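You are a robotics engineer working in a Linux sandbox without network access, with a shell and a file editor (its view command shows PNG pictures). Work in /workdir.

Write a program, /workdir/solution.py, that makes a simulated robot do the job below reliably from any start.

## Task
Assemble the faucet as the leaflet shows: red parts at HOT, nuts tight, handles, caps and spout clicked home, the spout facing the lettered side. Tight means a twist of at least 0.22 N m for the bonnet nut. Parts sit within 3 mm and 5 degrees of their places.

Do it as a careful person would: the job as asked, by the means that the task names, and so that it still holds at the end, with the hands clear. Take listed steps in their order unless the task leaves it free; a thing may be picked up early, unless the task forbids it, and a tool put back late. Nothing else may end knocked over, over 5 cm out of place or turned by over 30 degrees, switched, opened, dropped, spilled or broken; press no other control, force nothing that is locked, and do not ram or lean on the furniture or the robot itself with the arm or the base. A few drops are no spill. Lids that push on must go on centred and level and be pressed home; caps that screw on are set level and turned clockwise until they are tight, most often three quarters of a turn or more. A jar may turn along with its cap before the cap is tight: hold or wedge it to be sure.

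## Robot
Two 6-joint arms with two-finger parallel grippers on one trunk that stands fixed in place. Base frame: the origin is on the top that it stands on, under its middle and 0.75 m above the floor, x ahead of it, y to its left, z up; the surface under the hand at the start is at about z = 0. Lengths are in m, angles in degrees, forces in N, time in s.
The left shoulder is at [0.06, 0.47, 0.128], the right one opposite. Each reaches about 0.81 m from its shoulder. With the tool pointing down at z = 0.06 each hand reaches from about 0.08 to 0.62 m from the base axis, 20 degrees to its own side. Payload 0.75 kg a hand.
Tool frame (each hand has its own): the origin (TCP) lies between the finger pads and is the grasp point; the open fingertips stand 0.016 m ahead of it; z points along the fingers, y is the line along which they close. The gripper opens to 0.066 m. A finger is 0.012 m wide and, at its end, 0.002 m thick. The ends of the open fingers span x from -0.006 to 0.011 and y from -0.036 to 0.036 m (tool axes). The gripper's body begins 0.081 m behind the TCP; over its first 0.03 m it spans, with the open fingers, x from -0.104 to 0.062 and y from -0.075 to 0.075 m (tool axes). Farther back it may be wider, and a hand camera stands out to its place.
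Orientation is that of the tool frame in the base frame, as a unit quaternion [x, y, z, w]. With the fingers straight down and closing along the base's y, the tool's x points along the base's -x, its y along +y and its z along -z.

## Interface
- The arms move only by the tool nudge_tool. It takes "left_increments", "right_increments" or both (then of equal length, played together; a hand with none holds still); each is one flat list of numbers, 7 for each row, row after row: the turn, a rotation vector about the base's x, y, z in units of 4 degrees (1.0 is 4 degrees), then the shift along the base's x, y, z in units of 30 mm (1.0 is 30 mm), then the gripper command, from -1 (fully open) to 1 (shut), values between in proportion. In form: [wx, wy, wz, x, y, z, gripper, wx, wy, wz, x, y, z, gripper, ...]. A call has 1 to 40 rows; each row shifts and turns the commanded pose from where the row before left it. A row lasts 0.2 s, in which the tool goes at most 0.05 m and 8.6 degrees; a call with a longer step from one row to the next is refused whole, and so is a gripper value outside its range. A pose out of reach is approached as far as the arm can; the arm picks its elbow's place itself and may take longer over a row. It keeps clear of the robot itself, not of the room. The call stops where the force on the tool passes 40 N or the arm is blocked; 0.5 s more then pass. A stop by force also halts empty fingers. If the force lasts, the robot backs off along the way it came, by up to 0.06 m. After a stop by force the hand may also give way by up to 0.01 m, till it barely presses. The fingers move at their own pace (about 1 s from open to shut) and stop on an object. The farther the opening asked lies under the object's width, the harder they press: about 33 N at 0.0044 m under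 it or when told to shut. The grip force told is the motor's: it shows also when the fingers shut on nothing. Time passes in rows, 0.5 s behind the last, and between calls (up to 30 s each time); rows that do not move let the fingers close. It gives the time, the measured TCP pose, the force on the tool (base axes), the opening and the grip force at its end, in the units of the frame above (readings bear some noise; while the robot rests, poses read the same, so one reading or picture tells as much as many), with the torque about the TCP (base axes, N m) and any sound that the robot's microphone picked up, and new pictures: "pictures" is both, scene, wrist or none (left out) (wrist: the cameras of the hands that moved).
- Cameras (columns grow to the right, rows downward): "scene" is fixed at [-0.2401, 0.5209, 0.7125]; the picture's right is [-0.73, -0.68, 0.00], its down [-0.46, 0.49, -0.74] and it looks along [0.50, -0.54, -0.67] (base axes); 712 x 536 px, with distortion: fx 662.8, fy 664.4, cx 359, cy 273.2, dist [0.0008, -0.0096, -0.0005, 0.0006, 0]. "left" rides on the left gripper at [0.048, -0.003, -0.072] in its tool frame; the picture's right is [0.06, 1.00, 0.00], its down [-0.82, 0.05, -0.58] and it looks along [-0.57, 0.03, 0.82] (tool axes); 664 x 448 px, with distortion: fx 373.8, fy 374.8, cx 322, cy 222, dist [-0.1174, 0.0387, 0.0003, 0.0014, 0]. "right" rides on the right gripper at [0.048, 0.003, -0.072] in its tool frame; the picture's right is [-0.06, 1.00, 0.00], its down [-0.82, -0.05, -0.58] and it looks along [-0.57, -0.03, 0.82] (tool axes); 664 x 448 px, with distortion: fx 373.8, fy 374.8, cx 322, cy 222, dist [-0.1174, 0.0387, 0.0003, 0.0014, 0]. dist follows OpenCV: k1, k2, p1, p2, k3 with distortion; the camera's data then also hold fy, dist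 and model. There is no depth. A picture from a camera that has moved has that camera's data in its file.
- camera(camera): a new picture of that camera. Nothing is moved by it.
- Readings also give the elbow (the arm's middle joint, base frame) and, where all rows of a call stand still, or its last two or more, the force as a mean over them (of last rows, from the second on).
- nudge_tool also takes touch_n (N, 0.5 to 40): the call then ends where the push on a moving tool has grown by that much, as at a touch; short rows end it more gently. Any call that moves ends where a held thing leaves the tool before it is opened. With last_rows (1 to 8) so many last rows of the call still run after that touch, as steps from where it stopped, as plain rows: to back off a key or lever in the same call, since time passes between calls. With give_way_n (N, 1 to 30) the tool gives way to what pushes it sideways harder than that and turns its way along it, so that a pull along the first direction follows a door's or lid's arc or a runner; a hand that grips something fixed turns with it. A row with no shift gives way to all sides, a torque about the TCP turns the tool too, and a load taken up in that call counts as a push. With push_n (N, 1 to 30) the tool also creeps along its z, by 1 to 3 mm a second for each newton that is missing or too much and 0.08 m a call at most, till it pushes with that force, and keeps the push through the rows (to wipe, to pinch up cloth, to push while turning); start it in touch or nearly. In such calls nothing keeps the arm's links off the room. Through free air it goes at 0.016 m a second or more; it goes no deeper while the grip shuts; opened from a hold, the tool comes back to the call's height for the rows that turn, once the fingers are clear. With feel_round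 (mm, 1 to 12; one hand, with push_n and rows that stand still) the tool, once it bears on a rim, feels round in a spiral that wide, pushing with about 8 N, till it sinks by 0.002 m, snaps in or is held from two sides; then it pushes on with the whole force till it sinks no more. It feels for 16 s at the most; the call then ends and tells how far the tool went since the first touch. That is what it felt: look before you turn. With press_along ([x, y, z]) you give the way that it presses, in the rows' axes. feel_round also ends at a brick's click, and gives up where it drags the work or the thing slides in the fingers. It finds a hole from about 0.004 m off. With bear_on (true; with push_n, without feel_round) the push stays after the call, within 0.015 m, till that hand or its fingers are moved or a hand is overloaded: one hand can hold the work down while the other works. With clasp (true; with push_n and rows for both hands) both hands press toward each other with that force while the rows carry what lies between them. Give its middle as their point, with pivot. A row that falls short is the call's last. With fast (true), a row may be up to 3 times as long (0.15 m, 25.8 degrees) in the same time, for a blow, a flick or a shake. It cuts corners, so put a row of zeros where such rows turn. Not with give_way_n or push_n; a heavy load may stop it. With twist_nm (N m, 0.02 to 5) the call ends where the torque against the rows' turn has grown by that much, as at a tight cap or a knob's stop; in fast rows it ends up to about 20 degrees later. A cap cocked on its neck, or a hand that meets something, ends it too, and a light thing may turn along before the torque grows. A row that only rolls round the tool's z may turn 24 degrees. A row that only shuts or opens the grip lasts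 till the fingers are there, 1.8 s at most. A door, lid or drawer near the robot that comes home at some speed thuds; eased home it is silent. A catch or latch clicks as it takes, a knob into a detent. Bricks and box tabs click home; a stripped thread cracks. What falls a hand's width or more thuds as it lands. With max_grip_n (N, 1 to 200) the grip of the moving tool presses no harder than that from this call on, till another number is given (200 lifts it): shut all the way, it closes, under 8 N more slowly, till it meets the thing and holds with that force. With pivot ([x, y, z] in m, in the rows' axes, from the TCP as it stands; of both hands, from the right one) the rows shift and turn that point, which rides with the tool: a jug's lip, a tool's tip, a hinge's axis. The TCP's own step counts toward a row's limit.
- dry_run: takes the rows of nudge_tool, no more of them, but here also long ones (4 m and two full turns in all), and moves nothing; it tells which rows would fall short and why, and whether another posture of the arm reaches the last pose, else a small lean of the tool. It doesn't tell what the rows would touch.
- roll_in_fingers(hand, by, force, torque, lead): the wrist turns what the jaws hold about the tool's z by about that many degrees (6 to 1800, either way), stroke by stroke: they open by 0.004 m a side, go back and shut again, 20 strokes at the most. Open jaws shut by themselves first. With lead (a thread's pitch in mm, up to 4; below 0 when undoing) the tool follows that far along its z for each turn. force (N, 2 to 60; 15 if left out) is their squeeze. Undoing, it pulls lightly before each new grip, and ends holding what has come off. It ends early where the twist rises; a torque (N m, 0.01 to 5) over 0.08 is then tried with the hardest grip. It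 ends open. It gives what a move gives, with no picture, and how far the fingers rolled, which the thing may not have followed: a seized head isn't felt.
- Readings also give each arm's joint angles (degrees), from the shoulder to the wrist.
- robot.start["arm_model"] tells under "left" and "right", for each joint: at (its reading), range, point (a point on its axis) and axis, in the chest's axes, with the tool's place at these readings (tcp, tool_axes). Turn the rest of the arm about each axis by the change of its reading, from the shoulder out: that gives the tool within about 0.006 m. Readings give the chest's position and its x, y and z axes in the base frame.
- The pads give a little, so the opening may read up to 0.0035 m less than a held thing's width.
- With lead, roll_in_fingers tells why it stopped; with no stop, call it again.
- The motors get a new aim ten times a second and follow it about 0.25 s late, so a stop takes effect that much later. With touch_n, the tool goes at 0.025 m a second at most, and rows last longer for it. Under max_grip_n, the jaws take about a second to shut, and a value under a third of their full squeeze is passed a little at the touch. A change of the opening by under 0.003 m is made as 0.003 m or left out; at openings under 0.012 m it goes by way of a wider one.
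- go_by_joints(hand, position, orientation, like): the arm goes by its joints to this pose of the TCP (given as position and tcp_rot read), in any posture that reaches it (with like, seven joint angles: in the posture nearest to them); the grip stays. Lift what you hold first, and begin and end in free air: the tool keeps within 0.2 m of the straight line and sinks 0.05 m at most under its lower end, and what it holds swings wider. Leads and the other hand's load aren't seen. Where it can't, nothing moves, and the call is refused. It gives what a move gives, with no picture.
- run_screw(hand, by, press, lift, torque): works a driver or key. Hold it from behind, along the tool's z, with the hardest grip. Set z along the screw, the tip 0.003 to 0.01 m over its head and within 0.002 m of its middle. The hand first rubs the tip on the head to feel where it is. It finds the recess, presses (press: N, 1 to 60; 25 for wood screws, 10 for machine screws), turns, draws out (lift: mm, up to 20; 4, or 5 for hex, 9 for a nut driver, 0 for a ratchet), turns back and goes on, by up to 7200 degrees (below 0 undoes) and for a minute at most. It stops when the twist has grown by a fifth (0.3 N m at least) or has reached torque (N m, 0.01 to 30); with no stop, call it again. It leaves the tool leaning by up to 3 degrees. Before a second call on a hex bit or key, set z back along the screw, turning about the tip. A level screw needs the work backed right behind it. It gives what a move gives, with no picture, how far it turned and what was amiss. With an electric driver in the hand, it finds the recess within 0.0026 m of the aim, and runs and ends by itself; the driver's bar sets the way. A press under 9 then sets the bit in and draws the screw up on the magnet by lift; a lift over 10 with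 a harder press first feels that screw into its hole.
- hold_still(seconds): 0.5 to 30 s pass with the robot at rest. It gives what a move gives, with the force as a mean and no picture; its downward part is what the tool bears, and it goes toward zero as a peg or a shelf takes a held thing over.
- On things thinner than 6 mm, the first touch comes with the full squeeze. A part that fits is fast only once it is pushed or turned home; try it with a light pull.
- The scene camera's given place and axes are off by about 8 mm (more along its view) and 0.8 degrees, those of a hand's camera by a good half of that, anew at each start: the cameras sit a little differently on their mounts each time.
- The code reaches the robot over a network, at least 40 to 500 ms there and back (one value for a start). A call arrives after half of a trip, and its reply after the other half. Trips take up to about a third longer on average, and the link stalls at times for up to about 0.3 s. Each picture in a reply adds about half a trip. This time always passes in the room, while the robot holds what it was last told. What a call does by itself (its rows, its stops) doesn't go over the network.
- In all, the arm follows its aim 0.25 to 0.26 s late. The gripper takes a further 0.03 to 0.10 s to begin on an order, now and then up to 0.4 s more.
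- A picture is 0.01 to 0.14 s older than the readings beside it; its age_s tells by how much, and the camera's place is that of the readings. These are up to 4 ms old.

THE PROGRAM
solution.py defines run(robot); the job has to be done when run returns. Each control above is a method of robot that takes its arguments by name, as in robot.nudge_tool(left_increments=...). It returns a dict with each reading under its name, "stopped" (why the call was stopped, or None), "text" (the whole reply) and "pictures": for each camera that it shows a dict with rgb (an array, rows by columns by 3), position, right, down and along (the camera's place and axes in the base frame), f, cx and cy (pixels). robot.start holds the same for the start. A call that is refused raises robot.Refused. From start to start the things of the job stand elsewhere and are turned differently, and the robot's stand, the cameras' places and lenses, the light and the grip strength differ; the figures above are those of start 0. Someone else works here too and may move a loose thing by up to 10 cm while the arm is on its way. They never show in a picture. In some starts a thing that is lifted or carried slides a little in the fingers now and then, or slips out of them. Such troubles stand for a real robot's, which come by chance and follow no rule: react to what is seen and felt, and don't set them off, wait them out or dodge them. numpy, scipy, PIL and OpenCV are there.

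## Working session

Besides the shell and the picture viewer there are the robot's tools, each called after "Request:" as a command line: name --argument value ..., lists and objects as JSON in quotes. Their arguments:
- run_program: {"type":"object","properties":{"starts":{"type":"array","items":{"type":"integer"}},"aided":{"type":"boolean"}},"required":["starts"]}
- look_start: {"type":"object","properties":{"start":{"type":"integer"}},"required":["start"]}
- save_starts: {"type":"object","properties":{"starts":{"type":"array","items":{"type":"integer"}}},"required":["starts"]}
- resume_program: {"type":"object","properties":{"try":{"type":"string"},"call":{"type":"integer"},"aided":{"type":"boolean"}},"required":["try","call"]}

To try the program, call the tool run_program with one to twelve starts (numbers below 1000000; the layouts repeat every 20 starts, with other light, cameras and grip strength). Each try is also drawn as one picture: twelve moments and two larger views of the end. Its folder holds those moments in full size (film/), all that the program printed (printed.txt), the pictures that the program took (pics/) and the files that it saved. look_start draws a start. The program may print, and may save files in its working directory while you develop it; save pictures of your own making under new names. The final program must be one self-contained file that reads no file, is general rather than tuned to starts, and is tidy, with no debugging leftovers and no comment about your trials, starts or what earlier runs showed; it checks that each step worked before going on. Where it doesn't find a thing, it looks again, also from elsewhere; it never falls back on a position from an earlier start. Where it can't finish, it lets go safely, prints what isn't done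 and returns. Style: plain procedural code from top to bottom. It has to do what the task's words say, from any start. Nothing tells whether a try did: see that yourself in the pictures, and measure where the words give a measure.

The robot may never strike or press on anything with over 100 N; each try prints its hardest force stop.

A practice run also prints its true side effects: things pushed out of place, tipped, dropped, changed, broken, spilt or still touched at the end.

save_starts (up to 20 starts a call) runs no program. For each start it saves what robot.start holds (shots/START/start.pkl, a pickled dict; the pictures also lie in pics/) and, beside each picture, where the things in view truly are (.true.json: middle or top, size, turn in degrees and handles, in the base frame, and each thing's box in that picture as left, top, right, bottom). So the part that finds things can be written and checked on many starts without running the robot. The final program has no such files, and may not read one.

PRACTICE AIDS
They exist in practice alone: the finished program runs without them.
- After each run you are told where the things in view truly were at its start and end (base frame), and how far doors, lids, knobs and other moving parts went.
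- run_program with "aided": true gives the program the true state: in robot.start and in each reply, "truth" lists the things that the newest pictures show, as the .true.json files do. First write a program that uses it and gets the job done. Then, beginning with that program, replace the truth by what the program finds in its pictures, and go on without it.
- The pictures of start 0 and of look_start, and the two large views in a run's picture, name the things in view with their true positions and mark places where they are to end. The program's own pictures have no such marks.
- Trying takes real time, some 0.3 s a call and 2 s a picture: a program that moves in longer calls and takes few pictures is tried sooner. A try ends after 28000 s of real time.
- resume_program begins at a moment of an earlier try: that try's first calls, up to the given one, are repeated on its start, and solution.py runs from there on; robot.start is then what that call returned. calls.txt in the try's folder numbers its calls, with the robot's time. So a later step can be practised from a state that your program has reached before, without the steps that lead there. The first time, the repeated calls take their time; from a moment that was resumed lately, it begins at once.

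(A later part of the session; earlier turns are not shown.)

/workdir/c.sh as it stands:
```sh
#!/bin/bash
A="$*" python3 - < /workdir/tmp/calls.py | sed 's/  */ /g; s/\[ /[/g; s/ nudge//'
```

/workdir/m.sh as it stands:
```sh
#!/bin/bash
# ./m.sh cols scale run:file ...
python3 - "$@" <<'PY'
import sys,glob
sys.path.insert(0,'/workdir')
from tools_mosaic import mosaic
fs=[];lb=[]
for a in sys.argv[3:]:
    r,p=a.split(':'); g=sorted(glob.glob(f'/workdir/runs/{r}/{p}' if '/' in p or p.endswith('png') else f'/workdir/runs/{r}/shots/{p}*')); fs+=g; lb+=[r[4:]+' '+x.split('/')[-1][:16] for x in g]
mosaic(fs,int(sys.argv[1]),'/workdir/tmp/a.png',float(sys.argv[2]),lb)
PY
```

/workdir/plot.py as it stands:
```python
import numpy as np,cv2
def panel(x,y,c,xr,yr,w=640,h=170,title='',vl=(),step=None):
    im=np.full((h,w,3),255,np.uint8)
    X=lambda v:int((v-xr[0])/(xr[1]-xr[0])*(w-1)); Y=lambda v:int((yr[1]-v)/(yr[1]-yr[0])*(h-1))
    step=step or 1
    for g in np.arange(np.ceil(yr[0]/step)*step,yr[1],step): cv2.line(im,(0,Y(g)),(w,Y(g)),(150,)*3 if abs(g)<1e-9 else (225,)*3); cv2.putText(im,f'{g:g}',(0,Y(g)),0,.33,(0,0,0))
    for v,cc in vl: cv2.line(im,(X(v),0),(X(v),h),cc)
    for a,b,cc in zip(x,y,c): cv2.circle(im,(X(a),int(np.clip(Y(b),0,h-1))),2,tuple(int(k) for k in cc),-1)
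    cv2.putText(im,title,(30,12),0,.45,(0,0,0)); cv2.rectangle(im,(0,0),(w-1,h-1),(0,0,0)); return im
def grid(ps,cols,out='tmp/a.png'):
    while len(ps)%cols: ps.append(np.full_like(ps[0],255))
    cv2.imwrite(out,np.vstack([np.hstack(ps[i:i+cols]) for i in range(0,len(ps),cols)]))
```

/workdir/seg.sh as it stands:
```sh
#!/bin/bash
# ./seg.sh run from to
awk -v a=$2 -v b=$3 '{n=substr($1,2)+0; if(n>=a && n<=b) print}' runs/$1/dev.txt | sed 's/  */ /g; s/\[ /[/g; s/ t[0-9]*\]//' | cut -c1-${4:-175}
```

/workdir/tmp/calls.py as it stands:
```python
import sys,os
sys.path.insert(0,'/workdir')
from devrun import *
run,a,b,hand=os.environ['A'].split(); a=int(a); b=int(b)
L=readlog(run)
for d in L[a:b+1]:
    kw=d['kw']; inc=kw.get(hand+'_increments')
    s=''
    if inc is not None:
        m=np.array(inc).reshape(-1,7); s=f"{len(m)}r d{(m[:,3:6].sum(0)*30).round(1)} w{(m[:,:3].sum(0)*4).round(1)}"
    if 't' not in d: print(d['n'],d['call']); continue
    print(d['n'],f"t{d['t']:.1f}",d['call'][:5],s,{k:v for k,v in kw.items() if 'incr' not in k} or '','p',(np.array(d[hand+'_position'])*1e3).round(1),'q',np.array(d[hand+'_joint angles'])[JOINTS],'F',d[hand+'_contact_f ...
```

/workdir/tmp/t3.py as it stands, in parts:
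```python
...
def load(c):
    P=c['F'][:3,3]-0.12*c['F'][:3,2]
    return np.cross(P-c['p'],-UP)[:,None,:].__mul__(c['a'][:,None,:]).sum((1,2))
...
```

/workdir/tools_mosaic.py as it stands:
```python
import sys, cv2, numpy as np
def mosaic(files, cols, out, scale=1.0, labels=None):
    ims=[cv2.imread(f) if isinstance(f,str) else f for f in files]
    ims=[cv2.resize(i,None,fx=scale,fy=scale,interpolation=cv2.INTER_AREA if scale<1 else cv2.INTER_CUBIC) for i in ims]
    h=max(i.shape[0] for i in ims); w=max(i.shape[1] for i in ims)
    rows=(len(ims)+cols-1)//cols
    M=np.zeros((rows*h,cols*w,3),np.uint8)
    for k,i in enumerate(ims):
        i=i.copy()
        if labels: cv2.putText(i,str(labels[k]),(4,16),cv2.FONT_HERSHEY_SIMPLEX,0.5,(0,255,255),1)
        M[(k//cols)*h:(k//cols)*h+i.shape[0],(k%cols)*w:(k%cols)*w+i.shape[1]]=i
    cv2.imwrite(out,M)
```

View /workdir/tmp/a.png

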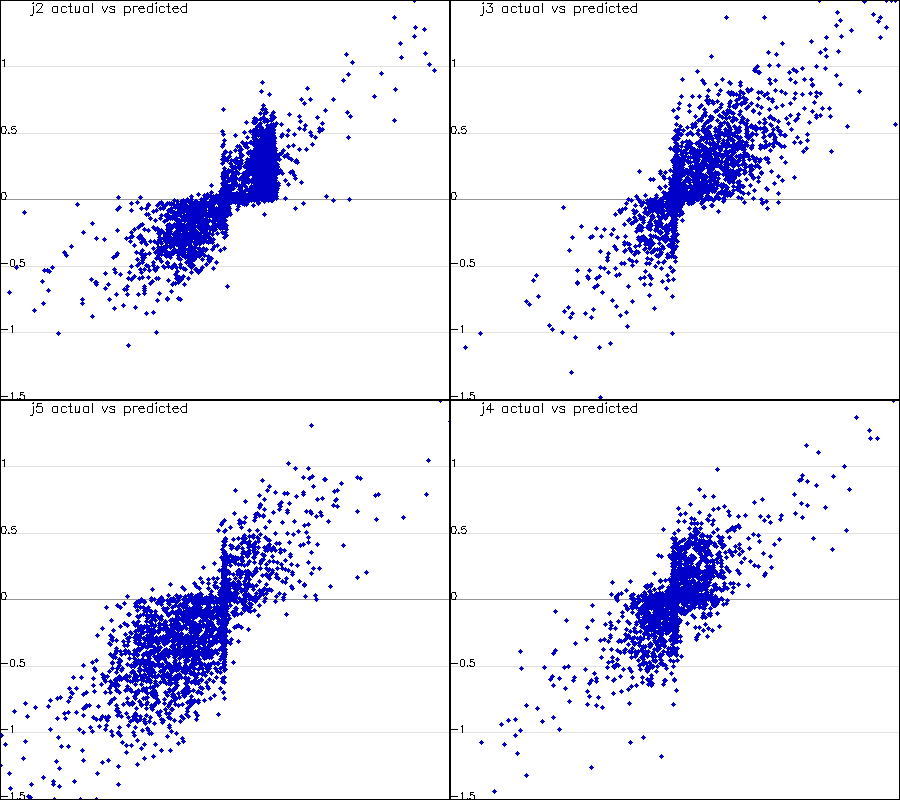

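```bash
cd /workdir
./seg.sh 026_start24 975 1075 200 | grep -v "^.[0-9]* sink" | head -30; ./seg.sh 026_start24 1000 1020 140 | grep sink | head -8; echo; ./seg.sh 026_start34 792 845 200 | cut -c1-170
```

```text
[979 at grasp [-0.25 0.79 -0.29 -0.03 0.16 -0. ] F[0.2 -0.1 1.9] M[0.01 0.1 0.04] w40.3 g0.1
[980 shut [-0.91 1.18 -1.09 0.13 0.39 -0.01] F[1.4 -0.3 2.2] M[0.01 0. 0.01] w19.6 g32.0
[982 held 1.0 firm [0.05 -0.03 -0.01 -0.01 -0.21 0.03] [23, 14, 15, 14] F[0.5 0.4 -2.3] M[0.04 -0.06 -0.04] w19.6 g31.5 TRUTH d[2.1 -0.4 -0.1] tilt 0 vs 0
[984 held 1.0 firm [0.19 -0.05 -0.07 -0.06 -0.25 0.16] [23, 14, 12, 15] F[0.5 0.8 2.4] M[-0.1 0.03 -0.01] w19.6 g32.0 TRUTH d[-0.6 0.1 -1.3] tilt 2 vs 1
[984 body 0.5 78 marks 44 64 [0.99 0.86 0.02 0.02 -0. 0.61]
[1007 >> nudge_tool stopped in row 1 (right hand): the force on the tool passed its limit at 42 N (the reading None
[1009 >> nudge_tool None thud
[1011 >> nudge_tool None thud
[1014 body 0.78 68 marks 30 35 [-7.77 -5.19 -0.05 -0.01 -0.03 2.62]
[1014 measure red cap 0.12 [-1.58 2.22 1.22 -0.25 -0.16 -0. ] [-16, -20, -22, -17, -17, -18] TRUTH d[-641.6 186.9 -864.5] tilt 90 yaw 103.0
[1014 TROUBLE the red cap is not on its place measure < mount < attempt
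[1074 after search missing [('cap', 'red')]
[1074 TROUBLE no cap is found within reach fetch < mount < attempt
[1000 sink 0 [-0.7 -0. 2.5] [0.36 -0.14 0.06] F[-0.6 -2.1 6.4] M[-0.05 0.03 0.01] w19.6 g31.6
[1001 sink 9 [-1.1 -0.8 2.5] [0.32 -0.45 0.08] F[5.6 12.3 15. ] M[0.06 0.04 -0.02] w19.6 g31.7
[1002 sink 18 [-1.9 -2.2 0.7] [0.01 -0.31 -0.04] F[8.2 20.7 11.3] M[0.4 -0.11 -0.1 ] w19.9 g32.1
[1003 sink 11 [-1.6 -2.5 0.5] [0.09 -0.05 -0.22] F[6.3 12.6 14.2] M[0.1 0.06 -0.14] w19.6 g32.1
[1004 sink 17 [-1.6 -2.5 0.5] [0.09 -0.04 -0.22] F[8.4 18.1 19.2] M[0.27 -0.02 -0.12] w19.6 g32.0
[1005 sink 22 [-1.7 -2.5 0.4] [0.06 -0.06 -0.33] F[10.3 24.4 21.7] M[0.49 0. -0.17] w19.6 g31.9
[1006 sink 25 [-1.8 -2.5 0.3] [0.14 0.14 -0.61] F[11.9 27.1 22.1] M[0.51 -0.06 -0.22] w19.6 g31.4
[1007 sink 25 [-1.2 -2.7 0.7] [0.15 -0.06 -0.63] F[1.7 2. -0.5] M[-0.02 -0.04 -0.04] w19.6 g32.1

[795 refit red cap 0.93 [-0.22 0.25 -0.62 0. 0. -2.42] tilt 0 TRUTH d[1.6 -0. 0.6] tilt 0
[802 at grasp [-0.22 0.61 -0.67 -0.05 -0.25 -0.06] F[-1.3 -2.8 5.4] M[0. -0.07 -0.02] w39.8 g0.1
[803 shut [0.77 1.17 -0.45 0.11 -0.56 -0.11] F[2.2 0.7 1.6] M[-0.02 0.02 0.05] w19.7 g33.3
[805 held 0.95 firm [-0.37 0.03 0.07 -0.01 0.19 0.03] [22, 13, 13, 9] F[1.2 0. -2.9] M[0.02 -0.07 -0.06] w19.7 g33.1 TRUTH d[2.3 -0.1 0.8] tilt 1 vs 1
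[807 held 0.91 firm [-0.38 -0.01 0.17 -0.03 0.46 0.08] [21, 12, 14, 11] F[0.5 1.9 1.1] M[-0.07 0.03 0. ] w19.5 g33.4 TRUTH d[-0. 0.6 -0.6] tilt 4 vs 3
[807 body 0.4 80 marks 38 66 [1.44 0.46 0.03 0.02 -0.01 0.36]
[817 sink 0 [-0.4 0.1 7.6] [0.1 0.16 0.24] F[-1.2 -0.9 0.6] M[-0.06 0.01 0.01] w19.5 g33.1
[818 sink 0 [-0.1 0.4 6.5] [0.19 0.1 0.25] F[0.3 0.7 0.8] M[-0.07 0.05 0.01] w19.5 g33.4
[819 sink 0 [1. 0.1 4.3] [-0.09 -0.17 0.31] F[1.1 1.2 1.8] M[-0.05 0.07 -0.03] w19.5 g33.7
[820 sink 0 [0.9 -0.4 0.5] [-0.45 -0.01 0.29] F[-1. -2.7 3.6] M[0. 0.03 -0.03] w19.5 g33.1
[821 sink 0 [1. -0.3 0.5] [-0.46 -0.06 0.3 ] F[-0.7 -2.8 5.2] M[-0.01 0.03 0. ] w19.5 g32.8
[822 sink 8 [0.7 -0.5 0.3] [-0.51 0.05 0.32] F[3.9 7.6 11.4] M[0.12 -0.05 -0.01] w19.5 g32.5
[823 sink 14 [0. -1.7 -0.1] [-0.53 0.61 0.05] F[5.6 11.1 17.3] M[0.3 -0.05 -0.02] w19.5 g32.7
[824 sink 20 [-0.3 -2.2 -0.3] [-0.58 0.72 -0.43] F[11.9 21.2 18. ] M[0.39 -0.13 -0.1 ] w19.5 g32.8
[825 sink 21 [-0.4 -2.5 -0.4] [-0.59 0.73 -0.43] F[12.5 21.1 17. ] M[0.45 -0.2 -0.21] w19.5 g33.2
[826 sink 20 [-0.3 -2.6 -0.4] [-0.55 0.85 -0.52] F[11.1 20.9 20.7] M[0.29 -0.07 -0.16] w19.5 g32.5
[827 sink 24 [-0.4 -2.7 -0.5] [-0.51 0.98 -0.79] F[11.3 21. 23.6] M[0.47 -0.06 -0.14] w19.5 g32.9
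[828 >> nudge_tool stopped in row 1 (right hand): the force on the tool passed its limit at 41 N (the reading None
[828 sink 27 [-0.1 -2.6 -0.4] [-0.41 0.97 -0.96] F[1.8 2.3 0.6] M[-0.01 0.01 -0.01] w19.5 g33.3
[835 body 0.28 64 marks 14 33 [2.94 -3.91 0. 0. 0. 0.15]
[835 body 0.84 64 marks 0 0 [-7.94 -6.31 -0.01 -0. 0.01 2.99]
[835 TROUBLE the red cap cannot be checked measure < mount < attempt
[839 body 0.23 65 marks 4 39 [2.56 -4.98 0. 0. -0. 2.67]
[839 body 0.32 57 marks 8 19 [3.46 -5.28 -0. -0. -0. 3.09]
[839 TROUBLE the red cap cannot be checked measure < mount < attempt
[843 body 0.88 177 marks 56 67 [-7.68 -6.02 0.05 0.03 0.01 3.18]
[843 measure red cap 0.09 [-0.79 -1.4 18.82 0.37 -0.28 -0. ] [-23, -22, -23, -22, -19, -18] TRUTH d[288. 356.5 -114.6] tilt 90 yaw -21.0
[843 TROUBLE the red cap is not on its place measure < mount < attempt
```

```bash
cd /workdir && cat > tmp/t.py <<'EOF'
import sys,glob
sys.path.insert(0,'/workdir')
from leadlib import *
A=pickle.load(open('tmp/segs.pkl','rb'))
for run,a,b in (('026_start34',819,827),('026_start24',999,1006)):
  for s in A:
    if s['run']==run and s['hand']=='right':
        cs=[c for c in s['calls'] if a<=c['n']<=b]
        if not cs: continue
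        print(np.degrees(cs[0]['q']).round(1),'levers',cs[0]['J'][2].round(3))
        for c in cs: print(c['n'],'dcmd',np.degrees(c['rows'][-1]-cs[0]['rows'][-1]).round(2),'dq',np.degrees(c['q']-cs[0]['q']).round(2),'tau',(-c['J'].T@c['w']).round(2))
# stiffness regression over all loaded calls
X=[]
for s in A:
    cs=s['calls']
    for i in range(1,len(cs)):
        if np.linalg.norm(cs[i]['w'][:3])>8 and len(cs[i]['rows'])==1:
            k=i
            while k>0 and np.linalg.norm(cs[k]['w'][:3])>3.5: k-=1
            X.append(np.r_[np.degrees((cs[i]['rows'][-1]-cs[i]['q'])-(cs[k]['rows'][-1]-cs[k]['q'])),-cs[i]['J'].T@cs[i]['w']+cs[k]['J'].T@cs[k]['w']])
X=np.array(X); ps=[]
for j in range(6):
    m=np.abs(X[:,6+j]).max()*.8
    ps.append(panel(X[:,j],X[:,6+j],[(200,0,0)]*len(X),(-4,4),(-m,m),420,330,f'j{j+1} torque vs lead (-4..4 deg)',[(v,(200,200,200)) for v in range(-4,5)],step=2 if m>5 else .5))
    print(j+1,np.degrees(X[:,j]@X[:,6+j]/(X[:,j]@X[:,j])).round(1))
grid(ps,3)
EOF
python3 - < tmp/t.py | sed 's/  */ /g; s/\[ /[/g'
```

```text
[64.2 23. 78.3 -1.5 52.7 3.3] levers [0. -0.55 -0.38 -0. -0.09 0. ]
819 dcmd [0. 0. 0. 0. 0. 0.] dq [0. 0. 0. 0. 0. 0.] tau [0.28 0.9 0.98 0.04 0.36 -0.04]
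820 dcmd [0. 0.34 0.03 -0. -0.01 0. ] dq [-0.01 0.31 0.12 -0.03 -0.05 0.02] tau [0.19 2.01 0.67 0.02 -0.22 -0.04]
821 dcmd [0. 0.68 0.05 -0. -0.02 0. ] dq [0.01 0.32 0.11 -0.08 -0.05 0.04] tau [0.34 2.89 1.28 0.09 -0.08 -0.01]
822 dcmd [0. 0.98 0.9 0.15 1.07 0.03] dq [-0.01 0.33 0.11 0.01 0.02 -0.02] tau [0.09 6.35 6.52 0.08 2.65 -0.02]
823 dcmd [0. 1.29 1.54 0.28 1.89 0.05] dq [-0.16 0.24 0.24 0.51 0.26 0. ] tau [0.08 9.71 9.86 -0.01 4.02 -0.06]
824 dcmd [0. 1.6 2.15 0.39 2.67 0.07] dq [-0.1 0.2 0.33 0.32 0.32 0.63] tau [0.82 10.08 13.1 0.23 6.32 -0.12]
825 dcmd [0.01 1.93 2.25 0.4 2.76 0.07] dq [-0.11 0.15 0.42 0.32 0.29 0.63] tau [1.25 9.61 12.85 0.33 6.35 -0.21]
826 dcmd [0.01 2.28 2.18 0.38 2.62 0.07] dq [-0.15 0.15 0.41 0.44 0.32 0.65] tau [0.55 11.46 13.86 0.11 6.32 -0.18]
827 dcmd [0.01 2.6 2.57 0.45 3.1 0.08] dq [-0.16 0.15 0.42 0.46 0.33 0.94] tau [0.6 13.21 15.16 0.06 6.76 -0.2 ]
[65.7 25.3 75. 0.7 52.6 -5.8] levers [0. -0.57 -0.39 0. -0.09 0. ]
999 dcmd [0. 0. 0. 0. 0. 0.] dq [0. 0. 0. 0. 0. 0.] tau [0.22 0.74 0.79 0.04 0.34 -0.01]
1000 dcmd [0. 0.35 0.02 -0. -0.01 0. ] dq [0. 0.01 0.08 0.03 -0. 0.02] tau [0.17 3.61 1.91 0.03 0.14 0.01]
1001 dcmd [-0. 0.68 0.95 -0.29 1.25 0.01] dq [0.14 -0.23 0.5 -0.37 -0.28 0.23] tau [0.08 8.35 8.97 -0.07 3.81 -0.05]
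1002 dcmd [-0. 1.02 1.81 -0.55 2.4 0.02] dq [0.17 -0.27 0.81 -0.45 -0.22 0.42] tau [-0.44 6.53 9.98 -0.24 5.39 -0.12]
1003 dcmd [-0. 1.39 1.17 -0.35 1.49 0.01] dq [0.04 -0.27 0.83 -0.17 -0.2 0.42] tau [0.48 7.92 8.83 -0.05 3.86 -0.17]
1004 dcmd [-0. 1.73 1.76 -0.53 2.28 0.02] dq [0.04 -0.26 0.83 -0.17 -0.21 0.42] tau [0.28 10.87 12.32 -0.11 5.54 -0.15]
1005 dcmd [-0. 2.07 2.26 -0.68 2.94 0.02] dq [0.09 -0.26 0.84 -0.27 -0.2 0.6 ] tau [-0.14 12.4 15.01 -0.35 7.12 -0.24]
1006 dcmd [-0. 2.42 2.52 -0.75 3.27 0.02] dq [0.06 -0.26 0.86 -0.16 -0.21 0.86] tau [0.11 12.63 15.94 -0.27 7.76 -0.26]
1 144.5
2 165.4
3 297.5
4 53.7
5 141.0
6 4.0
```

View /workdir/tmp/a.png

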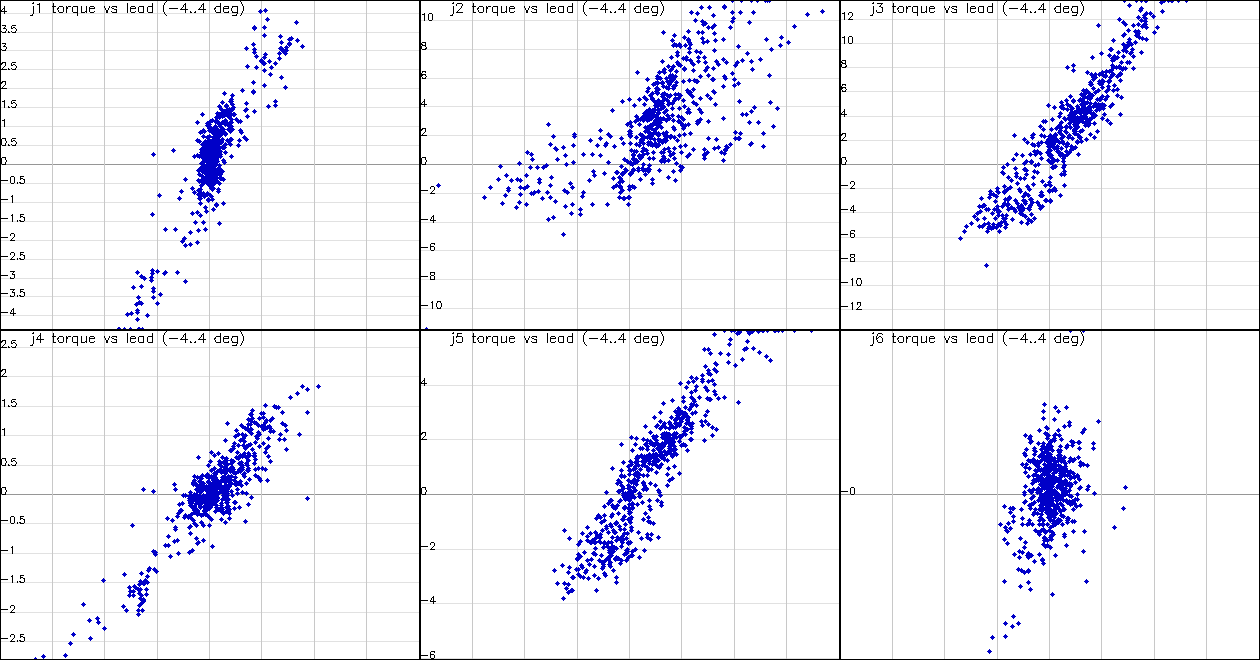

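```bash
cd /workdir; ./seg.sh 026_start35 973 992 200; ./c.sh 026_start35 978 990 right; echo; ./seg.sh 026_start36 1101 1116 200;  ./c.sh 026_start36 1105 1114 right; for s in 22 26 27 29 38; do grep -h "PLAN spout" runs/026_start$s/dev.txt | cut -c1-120; done; ./m.sh 3 0.7 026_start35:0977 026_start35:0986 026_start35:0990 026_start36:1112 026_start36:1114; ls runs/026_start35/shots | awk -F_ '$1>=973 && $1<=992' | tr '\n' ' '
```

```text
[976 refit spout 0.43 [-6.67 2.92 2.19 1.32 1.82 1.06] tilt 4 TRUTH d[3. -1.2 -0.5] tilt 3
[983 at grasp [-0.36 -0.55 -0.31 -0.23 -0.02 0.07] F[0.2 0.4 -0.8] M[-0.02 -0.02 0.04] w35.5 g0.0
[984 shut [0.06 -0.5 1.3 -0.14 -0.39 0.11] F[2.4 -0.9 -0.6] M[-0.05 -0.08 0.01] w16.3 g32.9
[986 held 0.06 firm [0.08 -0.09 0.01 -1.05 0.27 4.51] [-23, -24, -28, -23] F[-1. -0.4 -4.4] M[0.05 -0.05 0.02] w16.3 g33.0 TRUTH d[2.8 0.1 -1.8] tilt 5 vs 4
[986 TROUBLE the spout does not sit right in the fingers see_held < take < fetch < mount < attempt
[990 held 0.23 LOOSE [-70.92 -0.05 -35.38 -0.38 -36.96 -1.34] [-23, -18, -18, -24] F[-0.5 0.4 -1.7] M[-0.05 -0.04 0.04] w16.3 g32.6 TRUTH d[-24.5 -1.6 16.6] tilt 2 vs 36
[990 body 0.0 0 marks 0 0 [0. 0. 0. 0. 0. 0.]
[992 body 0.86 153 marks 111 113 [0.02 -0.14 -0.15 -0.05 -0.1 0. ]
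[992 TROUBLE the right arm has no free way travel < hover < seat < recover < attempt
978 t1672.5 1r d[2. 1.4 6.2] w[0.5 -0.8 -0. ] p [393.1 -359.4 166.4] q [18.8 3.1 98.3 -0.8 84. -71.6] F [-0.3, 0.2, -0.9] w 35.5 
979 t1673.3 1r d[0.9 -0.5 3.2] w[-0. -0.6 0. ] p [394.2 -360.6 168.9] q [18.7 2.9 98. -1. 84.2 -71.7] F [0.3, -0.3, -1.0] w 35.5 
980 t1674.7 3r d[-2.8 -0.4 -23.4] w[-0.2 -0.5 0. ] p [393.4 -360.8 152.2] q [18.7 2.7 101.5 -1. 79.8 -71.6] F [3.0, 0.6, 0.2] w 35.5 
981 t1675.5 1r d[0.2 0.5 -14.4] w[-0.6 1.9 0.1] p [392.9 -360.1 146.1] q [18.9 3.1 102.2 -1.2 78.9 -71.4] F [0.4, 0.4, 1.0] w 35.5 
982 t1676.4 1r d[1.6 -0.4 8.5] w[0.2 -1.4 0.1] p [392.8 -361. 145.9] q [19. 3.1 102.2 -1.6 78.9 -71.3] F [1.1, -0.8, -1.3] w 35.5 
983 t1677.3 1r d[-0.2 0.5 7.2] w[0.5 -1. -0. ] p [392.7 -360.9 147.1] q [19. 2.9 102.2 -1.6 79. -71.3] F [0.2, 0.4, -0.8] w 35.5 
984 t1679.0 3r d[0. 0. 0.] w[0. 0. 0.] p [393.1 -360.9 148.7] q [19. 2.7 102.2 -1.6 78.9 -71.3] F [2.4, -0.9, -0.6] w 16.3 
985 t1680.1 2r d[-0.3 0.1 33.6] w[0.2 -0. -0.2] p [393.5 -360.2 178. ] q [19. 1.8 97.5 -1.5 84.7 -71.3] F [0.2, -0.8, -3.3] w 16.3 
986 t1681.0 1r d[0. 0. 0.] w[0. 0. 0.] {'pictures': 'wrist'} p [393.9 -360. 179. ] q [19. 1.8 97.3 -1.4 84.8 -71.3] F [-1.0, -0.4, -4.4] w 16.3 
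987 t1682.3 1r d[0.6 0.7 -6.8] w[-0.4 0.9 0. ] p [393.8 -359.5 179.7] q [19. 1.8 97.3 -1.3 84.9 -71.3] F [-0.9, 0.4, -3.6] w 16.3 
988 t1683.5 3r d[-1.2 -0.3 53.5] w[0.4 -1.1 0. ] p [394.8 -358.9 224.5] q [19. 1.4 89.1 -1.2 93.6 -71.4] F [1.3, 1.5, -4.5] w 16.3 
989 t1687.4 14r d[4.5 -1. -54.1] w[-8.4 1.8 -76. ] p [397.4 -359.5 186.7] q [19. 5. 92.2 -1.6 90.9 4.8] F [0.0, 0.6, -0.6] w 16.3 
990 t1688.3 1r d[0. 0. 0.] w[0. 0. 0.] {'pictures': 'wrist'} p [397.5 -359.9 186.2] q [19. 5. 92.2 -1.6 90.9 5. ] F [-0.5, 0.4, -1.7] w 16.3 

[1104 refit spout 0.62 [-1.63 0.36 -0.23 0.32 0.56 -0.25] tilt 3 TRUTH d[-1.3 1.3 0.8] tilt 3
[1111 at grasp [-0.93 0.11 0.32 0.28 -0.26 0.17] F[-2.6 -0.4 -0.1] M[-0.04 0.1 0.04] w35.5 g0.0
[1112 shut [-0.22 0.36 0.16 0.33 -0.37 -0.11] F[-1.9 -0.7 -0.2] M[0. 0.09 0. ] w16.1 g32.7
[1114 held 0.23 LOOSE [-78.53 -0.07 -33.46 -0.21 -37.08 0.49] [-24, -32, -19, -17] F[0.9 0.9 -4.4] M[0.13 -0.07 0.01] w16.1 g33.1 TRUTH d[1.6 -32.1 19. ] tilt 3 vs 40
[1114 TROUBLE the right arm cannot place the spout as it holds it best_turn < hover < seat < mount < attempt
[1116 held 0.18 firm [-2.15 0.01 -0.11 -0.39 0.04 0.33] [-14, -28, -29, -22] F[0.4 0.9 -1.1] M[0. 0.03 -0.03] w16.1 g33.1 TRUTH d[1.9 -14.2 38.1] tilt 37 vs 0
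[1116 TROUBLE the spout does not sit right in the fingers see_held < hover < seat < recover < attempt
1105 t1907.0 1r d[-2.7 -0.7 2. ] w[1.2 -1.1 -1.2] p [381.3 -338.6 164.6] q [21.5 0.6 101.6 1.3 80.4 -71.2] F [3.0, 0.3, 0.7] w 35.5 
1106 t1907.9 1r d[1.1 0.1 5.7] w[0.1 -0.6 0. ] p [381.2 -339.2 164.4] q [21.4 0.6 101.6 1.2 80.4 -70.8] F [-0.3, 0.5, -1.3] w 35.5 
1107 t1908.7 1r d[-0.7 1.1 3.3] w[0.1 -0.3 0.5] p [381.1 -339.2 165.4] q [21.4 0.5 101.6 1.2 80.5 -71. ] F [1.2, -0.4, -1.3] w 35.5 
1108 t1909.6 1r d[-0.3 0.5 2.9] w[0.1 -0.3 0.3] p [381.3 -338. 168.5] q [21.6 0.4 101.1 1.2 80.9 -71. ] F [0.7, -0.6, -2.3] w 35.5 
1109 t1910.9 3r d[-0.6 -3.1 -26.6] w[-0.3 0.1 -0.1] p [380.9 -339.9 151.4] q [21.5 0.2 104.7 1. 76.3 -71.4] F [2.3, 1.0, 0.2] w 35.5 
1110 t1911.7 1r d[-0.7 0.8 -9.2] w[-0.2 1.3 -0.3] p [379.8 -340.6 147.2] q [21.5 0.2 105.5 1. 75.6 -71.5] F [0.6, 1.5, 1.7] w 35.5 
1111 t1912.6 1r d[3. 1.5 0.7] w[0.3 -0.6 -0.2] p [379.6 -339.8 147. ] q [21.5 0.2 105.5 1.2 75.5 -71.4] F [-2.6, -0.4, -0.1] w 35.5 
1112 t1914.3 3r d[0. 0. 0.] w[0. 0. 0.] p [380.4 -339.6 146.9] q [21.5 0.3 105.5 1.2 75.4 -71.1] F [-1.9, -0.7, -0.2] w 16.1 
1113 t1915.3 2r d[-2.1 -0.4 44.8] w[0.2 -1.2 0.7] p [381. -339.6 177.2] q [21.5 -0.5 100.5 1.1 81.8 -71.2] F [0.6, -0.1, -4.6] w 16.1 
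1114 t1916.2 1r d[0. 0. 0.] w[0. 0. 0.] {'pictures': 'wrist'} p [381. -339.5 177.9] q [21.5 -0.6 100.3 1.1 81.9 -71.2] F [0.9, 0.9, -4.4] w 16.1 
[1002 t1693] PLAN spout middle right 13.9 tilt 7 at [ 457. -277.    9.] to None
[1246 t2366] PLAN spout middle right 27.2 tilt 27 at [ 447. -219.    7.] to [314.  25.  60.]
[1293 t2449] PLAN spout middle right 10.8 tilt 40 at [314.  22.  59.] to None
[1601 t2834] PLAN spout middle right 12.5 tilt 39 at [311.  22.  58.] to None
[1021 t1617] PLAN spout middle right 26.7 tilt 29 at [ 425. -197.   12.] to None
[1023 t1628] PLAN spout middle right 28.7 tilt 28 at [ 425. -197.   12.] to [310.  26.  60.]
[1071 t1700] PLAN spout middle right 9.5 tilt 40 at [311.  24.  59.] to None
[974 t1928] PLAN spout middle right 11.9 tilt 8 at [ 437. -296.    8.] to None
[1393 t2308] PLAN spout middle right 10.7 tilt 8 at [ 426. -290.    9.] to None
[1468 t2392] PLAN spout middle right 9.7 tilt 40 at [291. -85.  61.] to None
0976_107_refit.jpg 0976_108_refit.jpg 0986_109_held.jpg 0990_110_held.jpg 0990_111_nobody.jpg 
```

View /workdir/tmp/a.png

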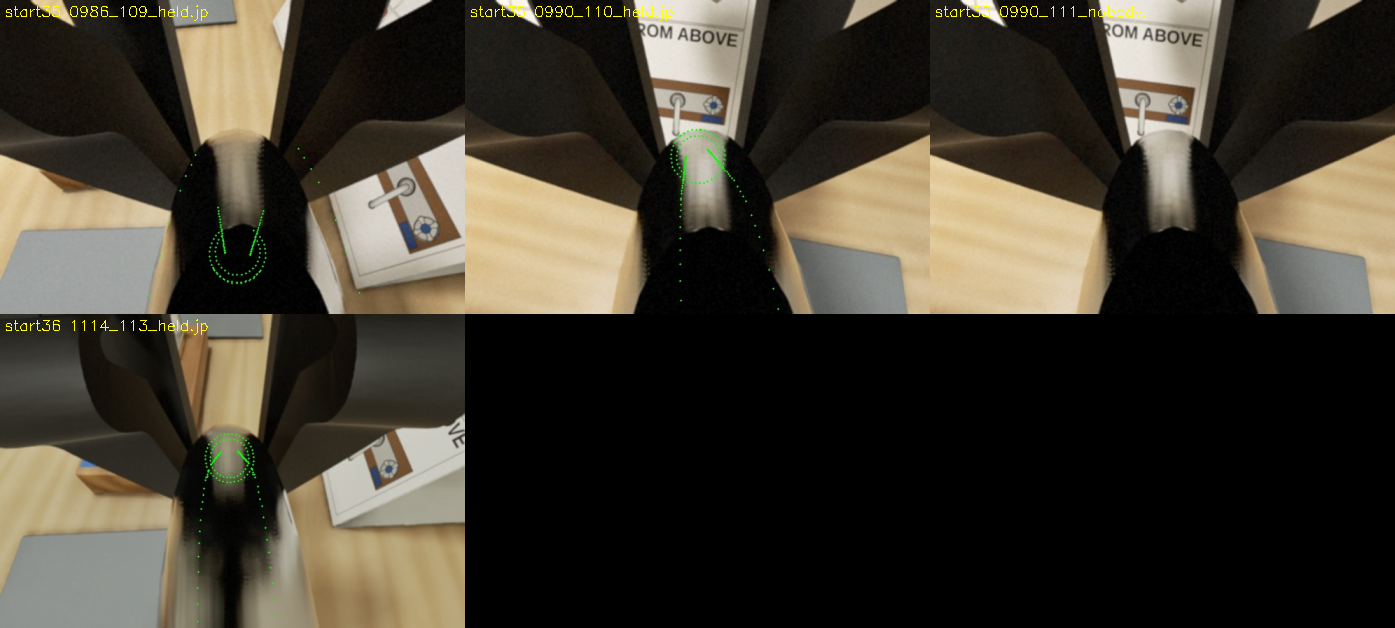

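```bash
cd /workdir && echo BELL30; ./seg.sh 026_start30 580 604 150 | grep -v "^.[0-9]* sink"; ./c.sh 026_start30 586 594 right | cut -c1-170; echo CAP29; ./seg.sh 026_start29 826 870 150;  echo CAP26; ./seg.sh 026_start26 1092 1120 130
```

```text
BELL30
[580 at grasp [0.28 0.02 -1. 0.17 -0.04 -0.27] F[-1.9 2.3 1.8] M[0.08 0.02 -0.02] w65.8 g0.1
[581 shut [0.72 -1.86 -0.35 -0.33 -0.11 -0.06] F[-1. 1. 0.2] M[-0.08 -0.02 0.02] w47.4 g32.1
[583 held 0.59 firm [-0.18 0.22 -0.26 -0.01 -0.13 0.01] [34, 22, 23, -5] F[0.6 -0.2 -2.3] M[-0.08 -0.04 -0.03] w47.4 g31.4 TRUTH d[-0.6 -1. 0.2] tilt 
[585 held 0.67 firm [-0.03 0. -0.67 0.22 -0.74 -0.37] [44, 28, 28, 3] F[-0.5 -0.8 1.5] M[0.06 0.02 0.02] w47.4 g31.7 TRUTH d[0.5 -1.4 -0.1] tilt 1 vs 
[585 body 0.68 104 marks 53 67 [-0.06 -1.02 -0. -0.01 0.01 -0.32]
[590 >> nudge_tool stopped in row 14 (left hand): the force on the tool changed by as much as was asked; the None
[593 held 0.62 firm [-0.03 0.03 -0.69 0.19 -0.75 -0.32] [38, 26, 27, 13] F[-2. 3.7 -1.7] M[-0.05 0.03 0.01] w47.4 g31.1 TRUTH d[0.8 -2.6 -0. ] tilt 1 
[593 body 0.74 104 marks 47 65 [0.03 -1.07 -0.03 -0.01 0.01 0.11]
[597 >> nudge_tool stopped in row 13 (left hand): the force on the tool changed by as much as was asked; the None
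[600 held 0.6 firm [0.18 0.03 -0.97 -0.13 0.53 0.24] [36, 28, 29, 4] F[-2.4 4.7 -1.4] M[-0.07 -0.04 -0.02] w47.4 g32.0 TRUTH d[0.6 -3.6 -0.3] tilt 3 v
[600 body 0.63 120 marks 61 81 [0. 1.1 -0.02 -0.02 -0.02 0.04]
[603 >> nudge_tool stopped in row 13 (left hand): the force on the tool changed by as much as was asked; the None
[604 TROUBLE the bell does not go onto its place seat < mount < attempt
586 t1366.3 p [326.2 -355.6 308.7] q [23.5 -9.7 85.3 -0.5 107. 22.2] F [1.1, 0.4, 0.7] w 60.0 
587 t1367.5 p [326.2 -355.8 308.9] q [23.5 -9.7 85.3 -0.5 107. 22.2] F [1.3, 0.8, 0.7] w 60.0 
588 t1368.6 p [326.2 -355.8 308.9] q [23.5 -9.7 85.3 -0.5 107. 22.2] F [0.6, 0.5, 0.2] w 60.0 
589 t1369.8 p [326.1 -355.8 309. ] q [23.5 -9.7 85.3 -0.5 107. 22.2] F [0.5, 0.8, 0.5] w 60.0 
590 t1374.0 {'touch_n': 5} p [326. -356.1 309.3] q [23.5 -9.8 85.3 -0.5 107. 22.2] F [-0.8, 0.4, -0.1] w 60.0 stopped in r
591 t1376.1 p [326. -356.2 309.4] q [23.5 -9.8 85.3 -0.5 107. 22.2] F [0.3, -0.2, -1.0] w 60.0 
592 t1377.2 p [326. -356.2 309.4] q [23.5 -9.8 85.3 -0.5 107. 22.2] F [0.0, -0.4, -0.7] w 60.0 
593 t1378.2 {'pictures': 'wrist'} p [326. -356.2 309.4] q [23.5 -9.8 85.3 -0.5 107.1 22.2] F [-0.7, 0.4, -0.3] w 60.0 
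594 t1380.0 p [326. -356.2 309.4] q [23.5 -9.8 85.3 -0.6 107.1 22.2] F [0.2, -0.4, -0.2] w 60.0 
CAP29
[826 refit blue cap 0.61 [0.85 -0.12 -0.27 0. -0. -3.52] tilt 180 TRUTH d[-0.7 1.2 1.4] tilt 180
[831 at grasp [-3.26 9.21 4.69 1.79 1.61 -1.76] F[-0.7 0. -1.1] M[-0.07 -0.09 0.01] w40.6 g0.0
[831 TROUBLE the fingers do not get round the blue cap take < fetch < mount < attempt
[833 PLAN blue cap cold right 46.4 tilt 40 at [188. -250. 13.] to [154. -104. 10.]
[837 refit blue cap 0.72 [0.1 -0.17 -0.01 17.63 0.39 -0.03] tilt 162 TRUTH d[-0.8 -0.6 0.8] tilt 180
[837 PLAN blue cap cold right 40.8 tilt 37 at [189. -250. 13.] to [154. -184. 10.]
[842 refit blue cap 0.64 [-0.99 0.37 -0.3 -17.59 -1.48 7.05] tilt 180 TRUTH d[0. 1.1 1.4] tilt 180
[842 PLAN blue cap cold right 46.4 tilt 40 at [188. -250. 13.] to [154. -104. 10.]
[846 refit blue cap 0.66 [0.87 -0.22 -0.32 20.9 -1.04 0.36] tilt 159 TRUTH d[-1.1 -1.2 1. ] tilt 180
[846 PLAN blue cap cold right 39.6 tilt 34 at [189. -250. 13.] to [154. -184. 10.]
[851 refit blue cap 0.76 [-0.52 0.16 0.64 -17.5 12.17 5.13] tilt 168 TRUTH d[1. 0.7 0.6] tilt 180
[851 PLAN blue cap cold right 49.7 tilt 27 at [188. -250. 13.] to [154. -104. 10.]
[855 refit blue cap 0.6 [-0.65 -0.13 -1.22 -2.84 -12.03 1.83] tilt 180 TRUTH d[0.2 1.2 1.9] tilt 180
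[855 PLAN blue cap cold right 46.5 tilt 40 at [187. -250. 13.] to [154. -104. 10.]
[859 refit blue cap 0.66 [1.16 -0.35 0.52 18.4 1.9 0.03] tilt 162 TRUTH d[-0.7 -0.9 0.7] tilt 180
[859 PLAN blue cap cold right 40.2 tilt 37 at [189. -250. 13.] to [154. -184. 10.]
[864 refit blue cap 0.72 [-0.36 0.08 0.54 -14.18 12.87 5.07] tilt 164 TRUTH d[1.2 0.8 0.1] tilt 180
[864 PLAN blue cap cold right 48.6 tilt 14 at [188. -250. 14.] to [154. -104. 10.]
[868 refit blue cap 0.76 [-0.19 -0.17 0.89 11.86 -7.71 -3.71] tilt 162 TRUTH d[0.3 -0.6 -0.8] tilt 180
[868 TROUBLE the cap cannot be brought to hand fetch < mount < attempt
[868 PLAN blue cap cold right 42.7 tilt 27 at [188. -250. 15.] to [154. -104. 10.]
CAP26
[1092 held 0.57 firm [-0.48 -0.04 -0.22 -0.04 -0.34 0.08] [11, 6, 2, 4] F[-0.6 0.2 -2.6] M[0.05 -0.05 0.02] w19.9 g33.1 TRUTH d[1.
[1094 held 0.9 firm [-0.38 -0.01 -0.26 -0.03 -0.32 0.05] [20, 12, 12, 12] F[1.4 0.8 1.1] M[-0.05 0.07 0. ] w19.9 g32.4 TRUTH d[0.8
[1094 body 0.72 177 marks 98 122 [-0.63 0.21 0.03 0.03 0.03 0.09]
[1102 sink 0 [0.4 0.2 8.6] [0.45 -0.27 0.04] F[1.4 1.1 1.2] M[-0.07 0. 0. ] w19.9 g32.4
[1103 sink 0 [0. -0.1 8.3] [0.36 -0.22 0.05] F[-1.2 -1.5 1.1] M[0.02 -0.02 -0.04] w19.9 g33.5
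[1104 sink 0 [0.4 -0.3 7. ] [0.25 -0.13 0.06] F[-0.2 -0.7 0.3] M[-0.06 0.02 0.01] w19.9 g32.8
[1105 sink 0 [0.2 -1.1 3.5] [-0.28 0.16 0.03] F[-1.5 -1.5 0.5] M[0. -0.02 -0.08] w19.9 g32.5
[1106 sink 0 [0.5 -0.1 2.4] [-0.16 0.14 0.06] F[0.5 -0.6 2.3] M[-0.08 0.04 -0.04] w19.9 g33.0
[1107 sink 0 [0.8 0. -0.8] [-0.41 0.29 0.05] F[-1.3 -1.3 3.7] M[-0.05 -0.01 0.04] w19.9 g33.3
[1108 sink 0 [0.8 0. -0.9] [-0.42 0.29 0.05] F[-1.4 -2.9 5.6] M[-0.08 0.02 0.02] w19.9 g33.0
[1109 sink 9 [0.8 -0.1 -1.2] [-0.43 0.3 0.05] F[4.4 6.8 13.1] M[-0.06 0. -0.03] w19.9 g32.9
[1110 sink 16 [0.4 -0.5 -1.4] [-0.3 0.49 -0.51] F[9.8 12.3 16.9] M[0.22 -0.18 -0.02] w19.9 g32.7
[1111 sink 20 [0.2 -1. -1.8] [-0.07 0.87 -0.81] F[13.3 18.7 19.1] M[0.09 -0.12 0.02] w19.9 g32.8
[1112 sink 22 [0.1 -1.4 -2.2] [-0.13 0.81 -0.7 ] F[11.5 14.7 21.2] M[0.26 -0.16 -0.05] w19.9 g32.9
[1113 sink 24 [0.1 -1.6 -2.3] [-0.04 0.95 -0.8 ] F[13.3 15.2 24.4] M[0.23 -0.17 -0.04] w19.9 g32.5
[1120 body 0.82 249 marks 125 130 [-5.92 -6.96 0.05 0.01 0.03 -4.12]
[1120 measure blue cap 0.1 [-0.17 -0.44 -0.4 -0.13 -0.28 -0. ] [-18, -18, -20, -22, -21, -21] TRUTH d[84.7 120.4 -118.5] tilt 180 
[1120 TROUBLE the blue cap is not on its place measure < mount < attempt
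```

```bash
cd /workdir && ./c.sh 026_start30 585 591 left | cut -c1-170;  ./c.sh 026_start30 595 597 left | cut -c1-170; echo; ./seg.sh 026_start38 340 480 170 | grep -v "^.[0-9]* sink" | head -40; ./m.sh 4 0.55 026_start29:0837 026_start29:0842 026_start29:0846 026_start29:0851
```

```text
585 t1364.6 1r d[0. 0. 0.] w[0. 0. 0.] {'pictures': 'wrist'} p [317.5 2.4 149.6] q [59.4 25.7 70.1 5.1 69.3 -16.5] F [-0.5, -0.8, 1.5] w 47.4 
586 t1366.3 3r d[-4.8 26.2 6.1] w[-0.5 -1. -0.8] p [311.8 26.2 135.8] q [58.6 22.2 78.1 5.2 66.4 -18.6] F [2.5, -4.0, 0.0] w 47.4 
587 t1367.5 1r d[1.8 0.1 7.7] w[-0.3 -0.5 -0. ] p [312.5 27.8 138.6] q [58.4 22.1 77.7 5.2 67.1 -18.6] F [0.7, 0.3, -2.3] w 47.4 
588 t1368.6 1r d[0.7 -1.2 4.2] w[-0.5 -0.3 0. ] p [313.7 27.5 143.4] q [58.4 21.7 77.5 4.9 67.1 -18.6] F [0.7, -1.3, -2.0] w 47.4 
589 t1369.8 1r d[-4.1 0.7 -3.8] w[0.4 0.5 -0.2] p [312.5 26.8 144.4] q [58.4 21.5 77.6 5.3 66.9 -19. ] F [2.4, -2.8, -0.6] w 47.4 
590 t1374.0 14r d[-0.9 0.5 -70.1] w[0.1 0.1 0.2] {'touch_n': 5} p [310.6 29.7 101.8] q [58.5 22. 85.4 5.5 57.4 -19.8] F [0.4, 2.0, -3.2] w 47.4 stopped in r
591 t1376.1 6r d[2.9 -1.6 54.8] w[-0.2 -0.2 0.4] p [312.4 26. 144.6] q [58.5 22. 76.9 5.1 67.7 -18.4] F [0.4, 0.5, -1.8] w 47.4 
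595 t1381.2 1r d[-0.4 4. -2.5] w[1.1 0.2 -0.2] p [312.6 27.5 142.6] q [58.5 21.8 77.5 4.8 67.3 -18. ] F [1.6, -2.3, -0.7] w 47.4 
596 t1382.3 1r d[-1.7 -3.6 0.7] w[-0.7 -0.1 -0.3] p [312.4 26.5 142.6] q [58.5 21.7 77.6 5.1 66.9 -18.4] F [2.6, -4.0, -1.3] w 47.4 
597 t1386.3 14r d[-1.5 1.2 -71.5] w[0.4 0.3 -0.1] {'touch_n': 5} p [307.6 29.9 105.5] q [58.8 21.6 85.4 5.5 58.1 -19.3] F [-1.5, 3.0, -0.9] w 47.4 stopped in r

[341 held 0.41 firm [-0.13 0. 0.22 -0. -0.12 0. ] [12, -1, 4, 0] F[-0.4 -0.9 1. ] M[-0.08 0.05 -0.02] w36.5 g30.2 TRUTH d[0. 1.6 4.1] tilt 155 vs 2
[341 body 0.7 185 marks 64 104 [-0.01 0.63 -0.22 0.18 -0.28 0.12]
[344 >> nudge_tool stopped in row 10 (right hand): the force on the tool changed by as much as was asked; the None
[347 held 0.41 firm [-0.11 0.02 0.18 0.07 -0.11 0.19] [12, 0, -3, -2] F[-1.5 -3.8 -1.4] M[0.1 -0.05 0.08] w36.5 g29.8 TRUTH d[-0.7 1.1 3.8] tilt 154 vs 1
[347 body 0.76 197 marks 79 115 [0.03 -0.11 0.06 0.01 0.02 -0.02]
[350 >> nudge_tool stopped in row 10 (right hand): the force on the tool changed by as much as was asked; the None
[353 held 0.39 firm [-0.27 0.03 0.04 0.12 -0.09 0.35] [11, 0, -2, -3] F[-1.9 -2.5 -1.8] M[0.11 -0.07 0.06] w36.5 g29.9 TRUTH d[-1. 1.3 4.1] tilt 158 vs 0
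[353 body 0.73 201 marks 84 120 [0.24 -0.22 0.05 0.02 0.02 0.01]
[356 >> nudge_tool stopped in row 10 (right hand): the force on the tool changed by as much as was asked; the None
[357 TROUBLE the nut does not go onto its place seat < mount < attempt
[362 >> nudge_tool stopped in row 11 (right hand): the force on the tool changed by as much as was asked; the None
[362 down [-0.08 0.72 2.2 -0.14 -0.03 0.19] F[0.5 1.6 5.4] M[0.11 -0.12 0.02] w36.5 g29.6
[369 after search missing []
[369 PLAN nut cold right 0.1 tilt 0 at [151. -181. 1.] to None
[373 refit nut 0.47 [-0.77 -0.15 -0.25 2.27 -3.24 4.6 ] tilt 4 TRUTH d[0.3 -1. -0.8] tilt 180
[378 at grasp [0.57 -0.13 -0.94 -0.07 -0.19 0.19] F[0.6 0.7 -0.8] M[-0.06 0.01 0.02] w57.8 g0.1
[379 shut [1.45 -0.03 -0.68 -0.08 -0.45 -0.29] F[0.6 1. -0.2] M[-0.03 0.04 0. ] w37.2 g30.0
[381 held 0.34 firm [-0.03 -0.03 -0.25 -0.4 0.27 0.01] [6, 5, 0, 5] F[0.1 0.4 -2.8] M[0.08 -0.07 -0.01] w37.2 g30.4 TRUTH d[0.5 -0.4 -1.6] tilt 180 vs 4
[383 held 0.35 firm [-0.09 -0.05 -0.31 -0.39 0.05 0.01] [6, -4, -2, -5] F[-1.6 -0.2 1. ] M[-0.07 0.08 0.03] w37.2 g30.3 TRUTH d[-0.6 1. -0.2] tilt 176 vs 1
[383 body 0.61 230 marks 112 160 [-0.19 0.06 0.07 0.01 0.06 -0.03]
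[387 >> nudge_tool stopped in row 10 (right hand): the force on the tool changed by as much as was asked; the None
[390 held 0.31 firm [0.11 0.02 -0.5 -0.15 -0.76 -0.01] [4, 3, 0, 1] F[-1.8 -2.6 -0.9] M[0.1 -0.06 -0.03] w37.2 g29.7 TRUTH d[0.2 1.2 -1.1] tilt 179 vs 1
[390 body 0.7 219 marks 107 150 [-0.02 0.03 0.07 0.01 0.05 -0.13]
[396 >> nudge_tool stopped in row 9 (right hand): the force on the tool changed by as much as was asked; the None
[399 held 0.31 firm [0.12 -0. -0.61 -0.27 -1.77 -0.03] [3, 0, -2, -4] F[-2.8 -3.1 -1.5] M[0.11 -0.06 0.01] w37.2 g29.9 TRUTH d[-0.7 1. -1. ] tilt 179 vs 1
[399 body 0.68 233 marks 113 162 [-0.05 -0.01 0.04 0. 0.05 0.07]
[408 STUCK (1.5, -1.5) 10.1
[426 STUCK (-1.5, 1.5) 7.9
[442 STUCK (0, 3) 8.3
[459 STUCK (0, -3) 8.1
[475 STUCK (0, 0) 8.1
[478 TROUBLE the nut does not go onto its place seat < mount < attempt
```

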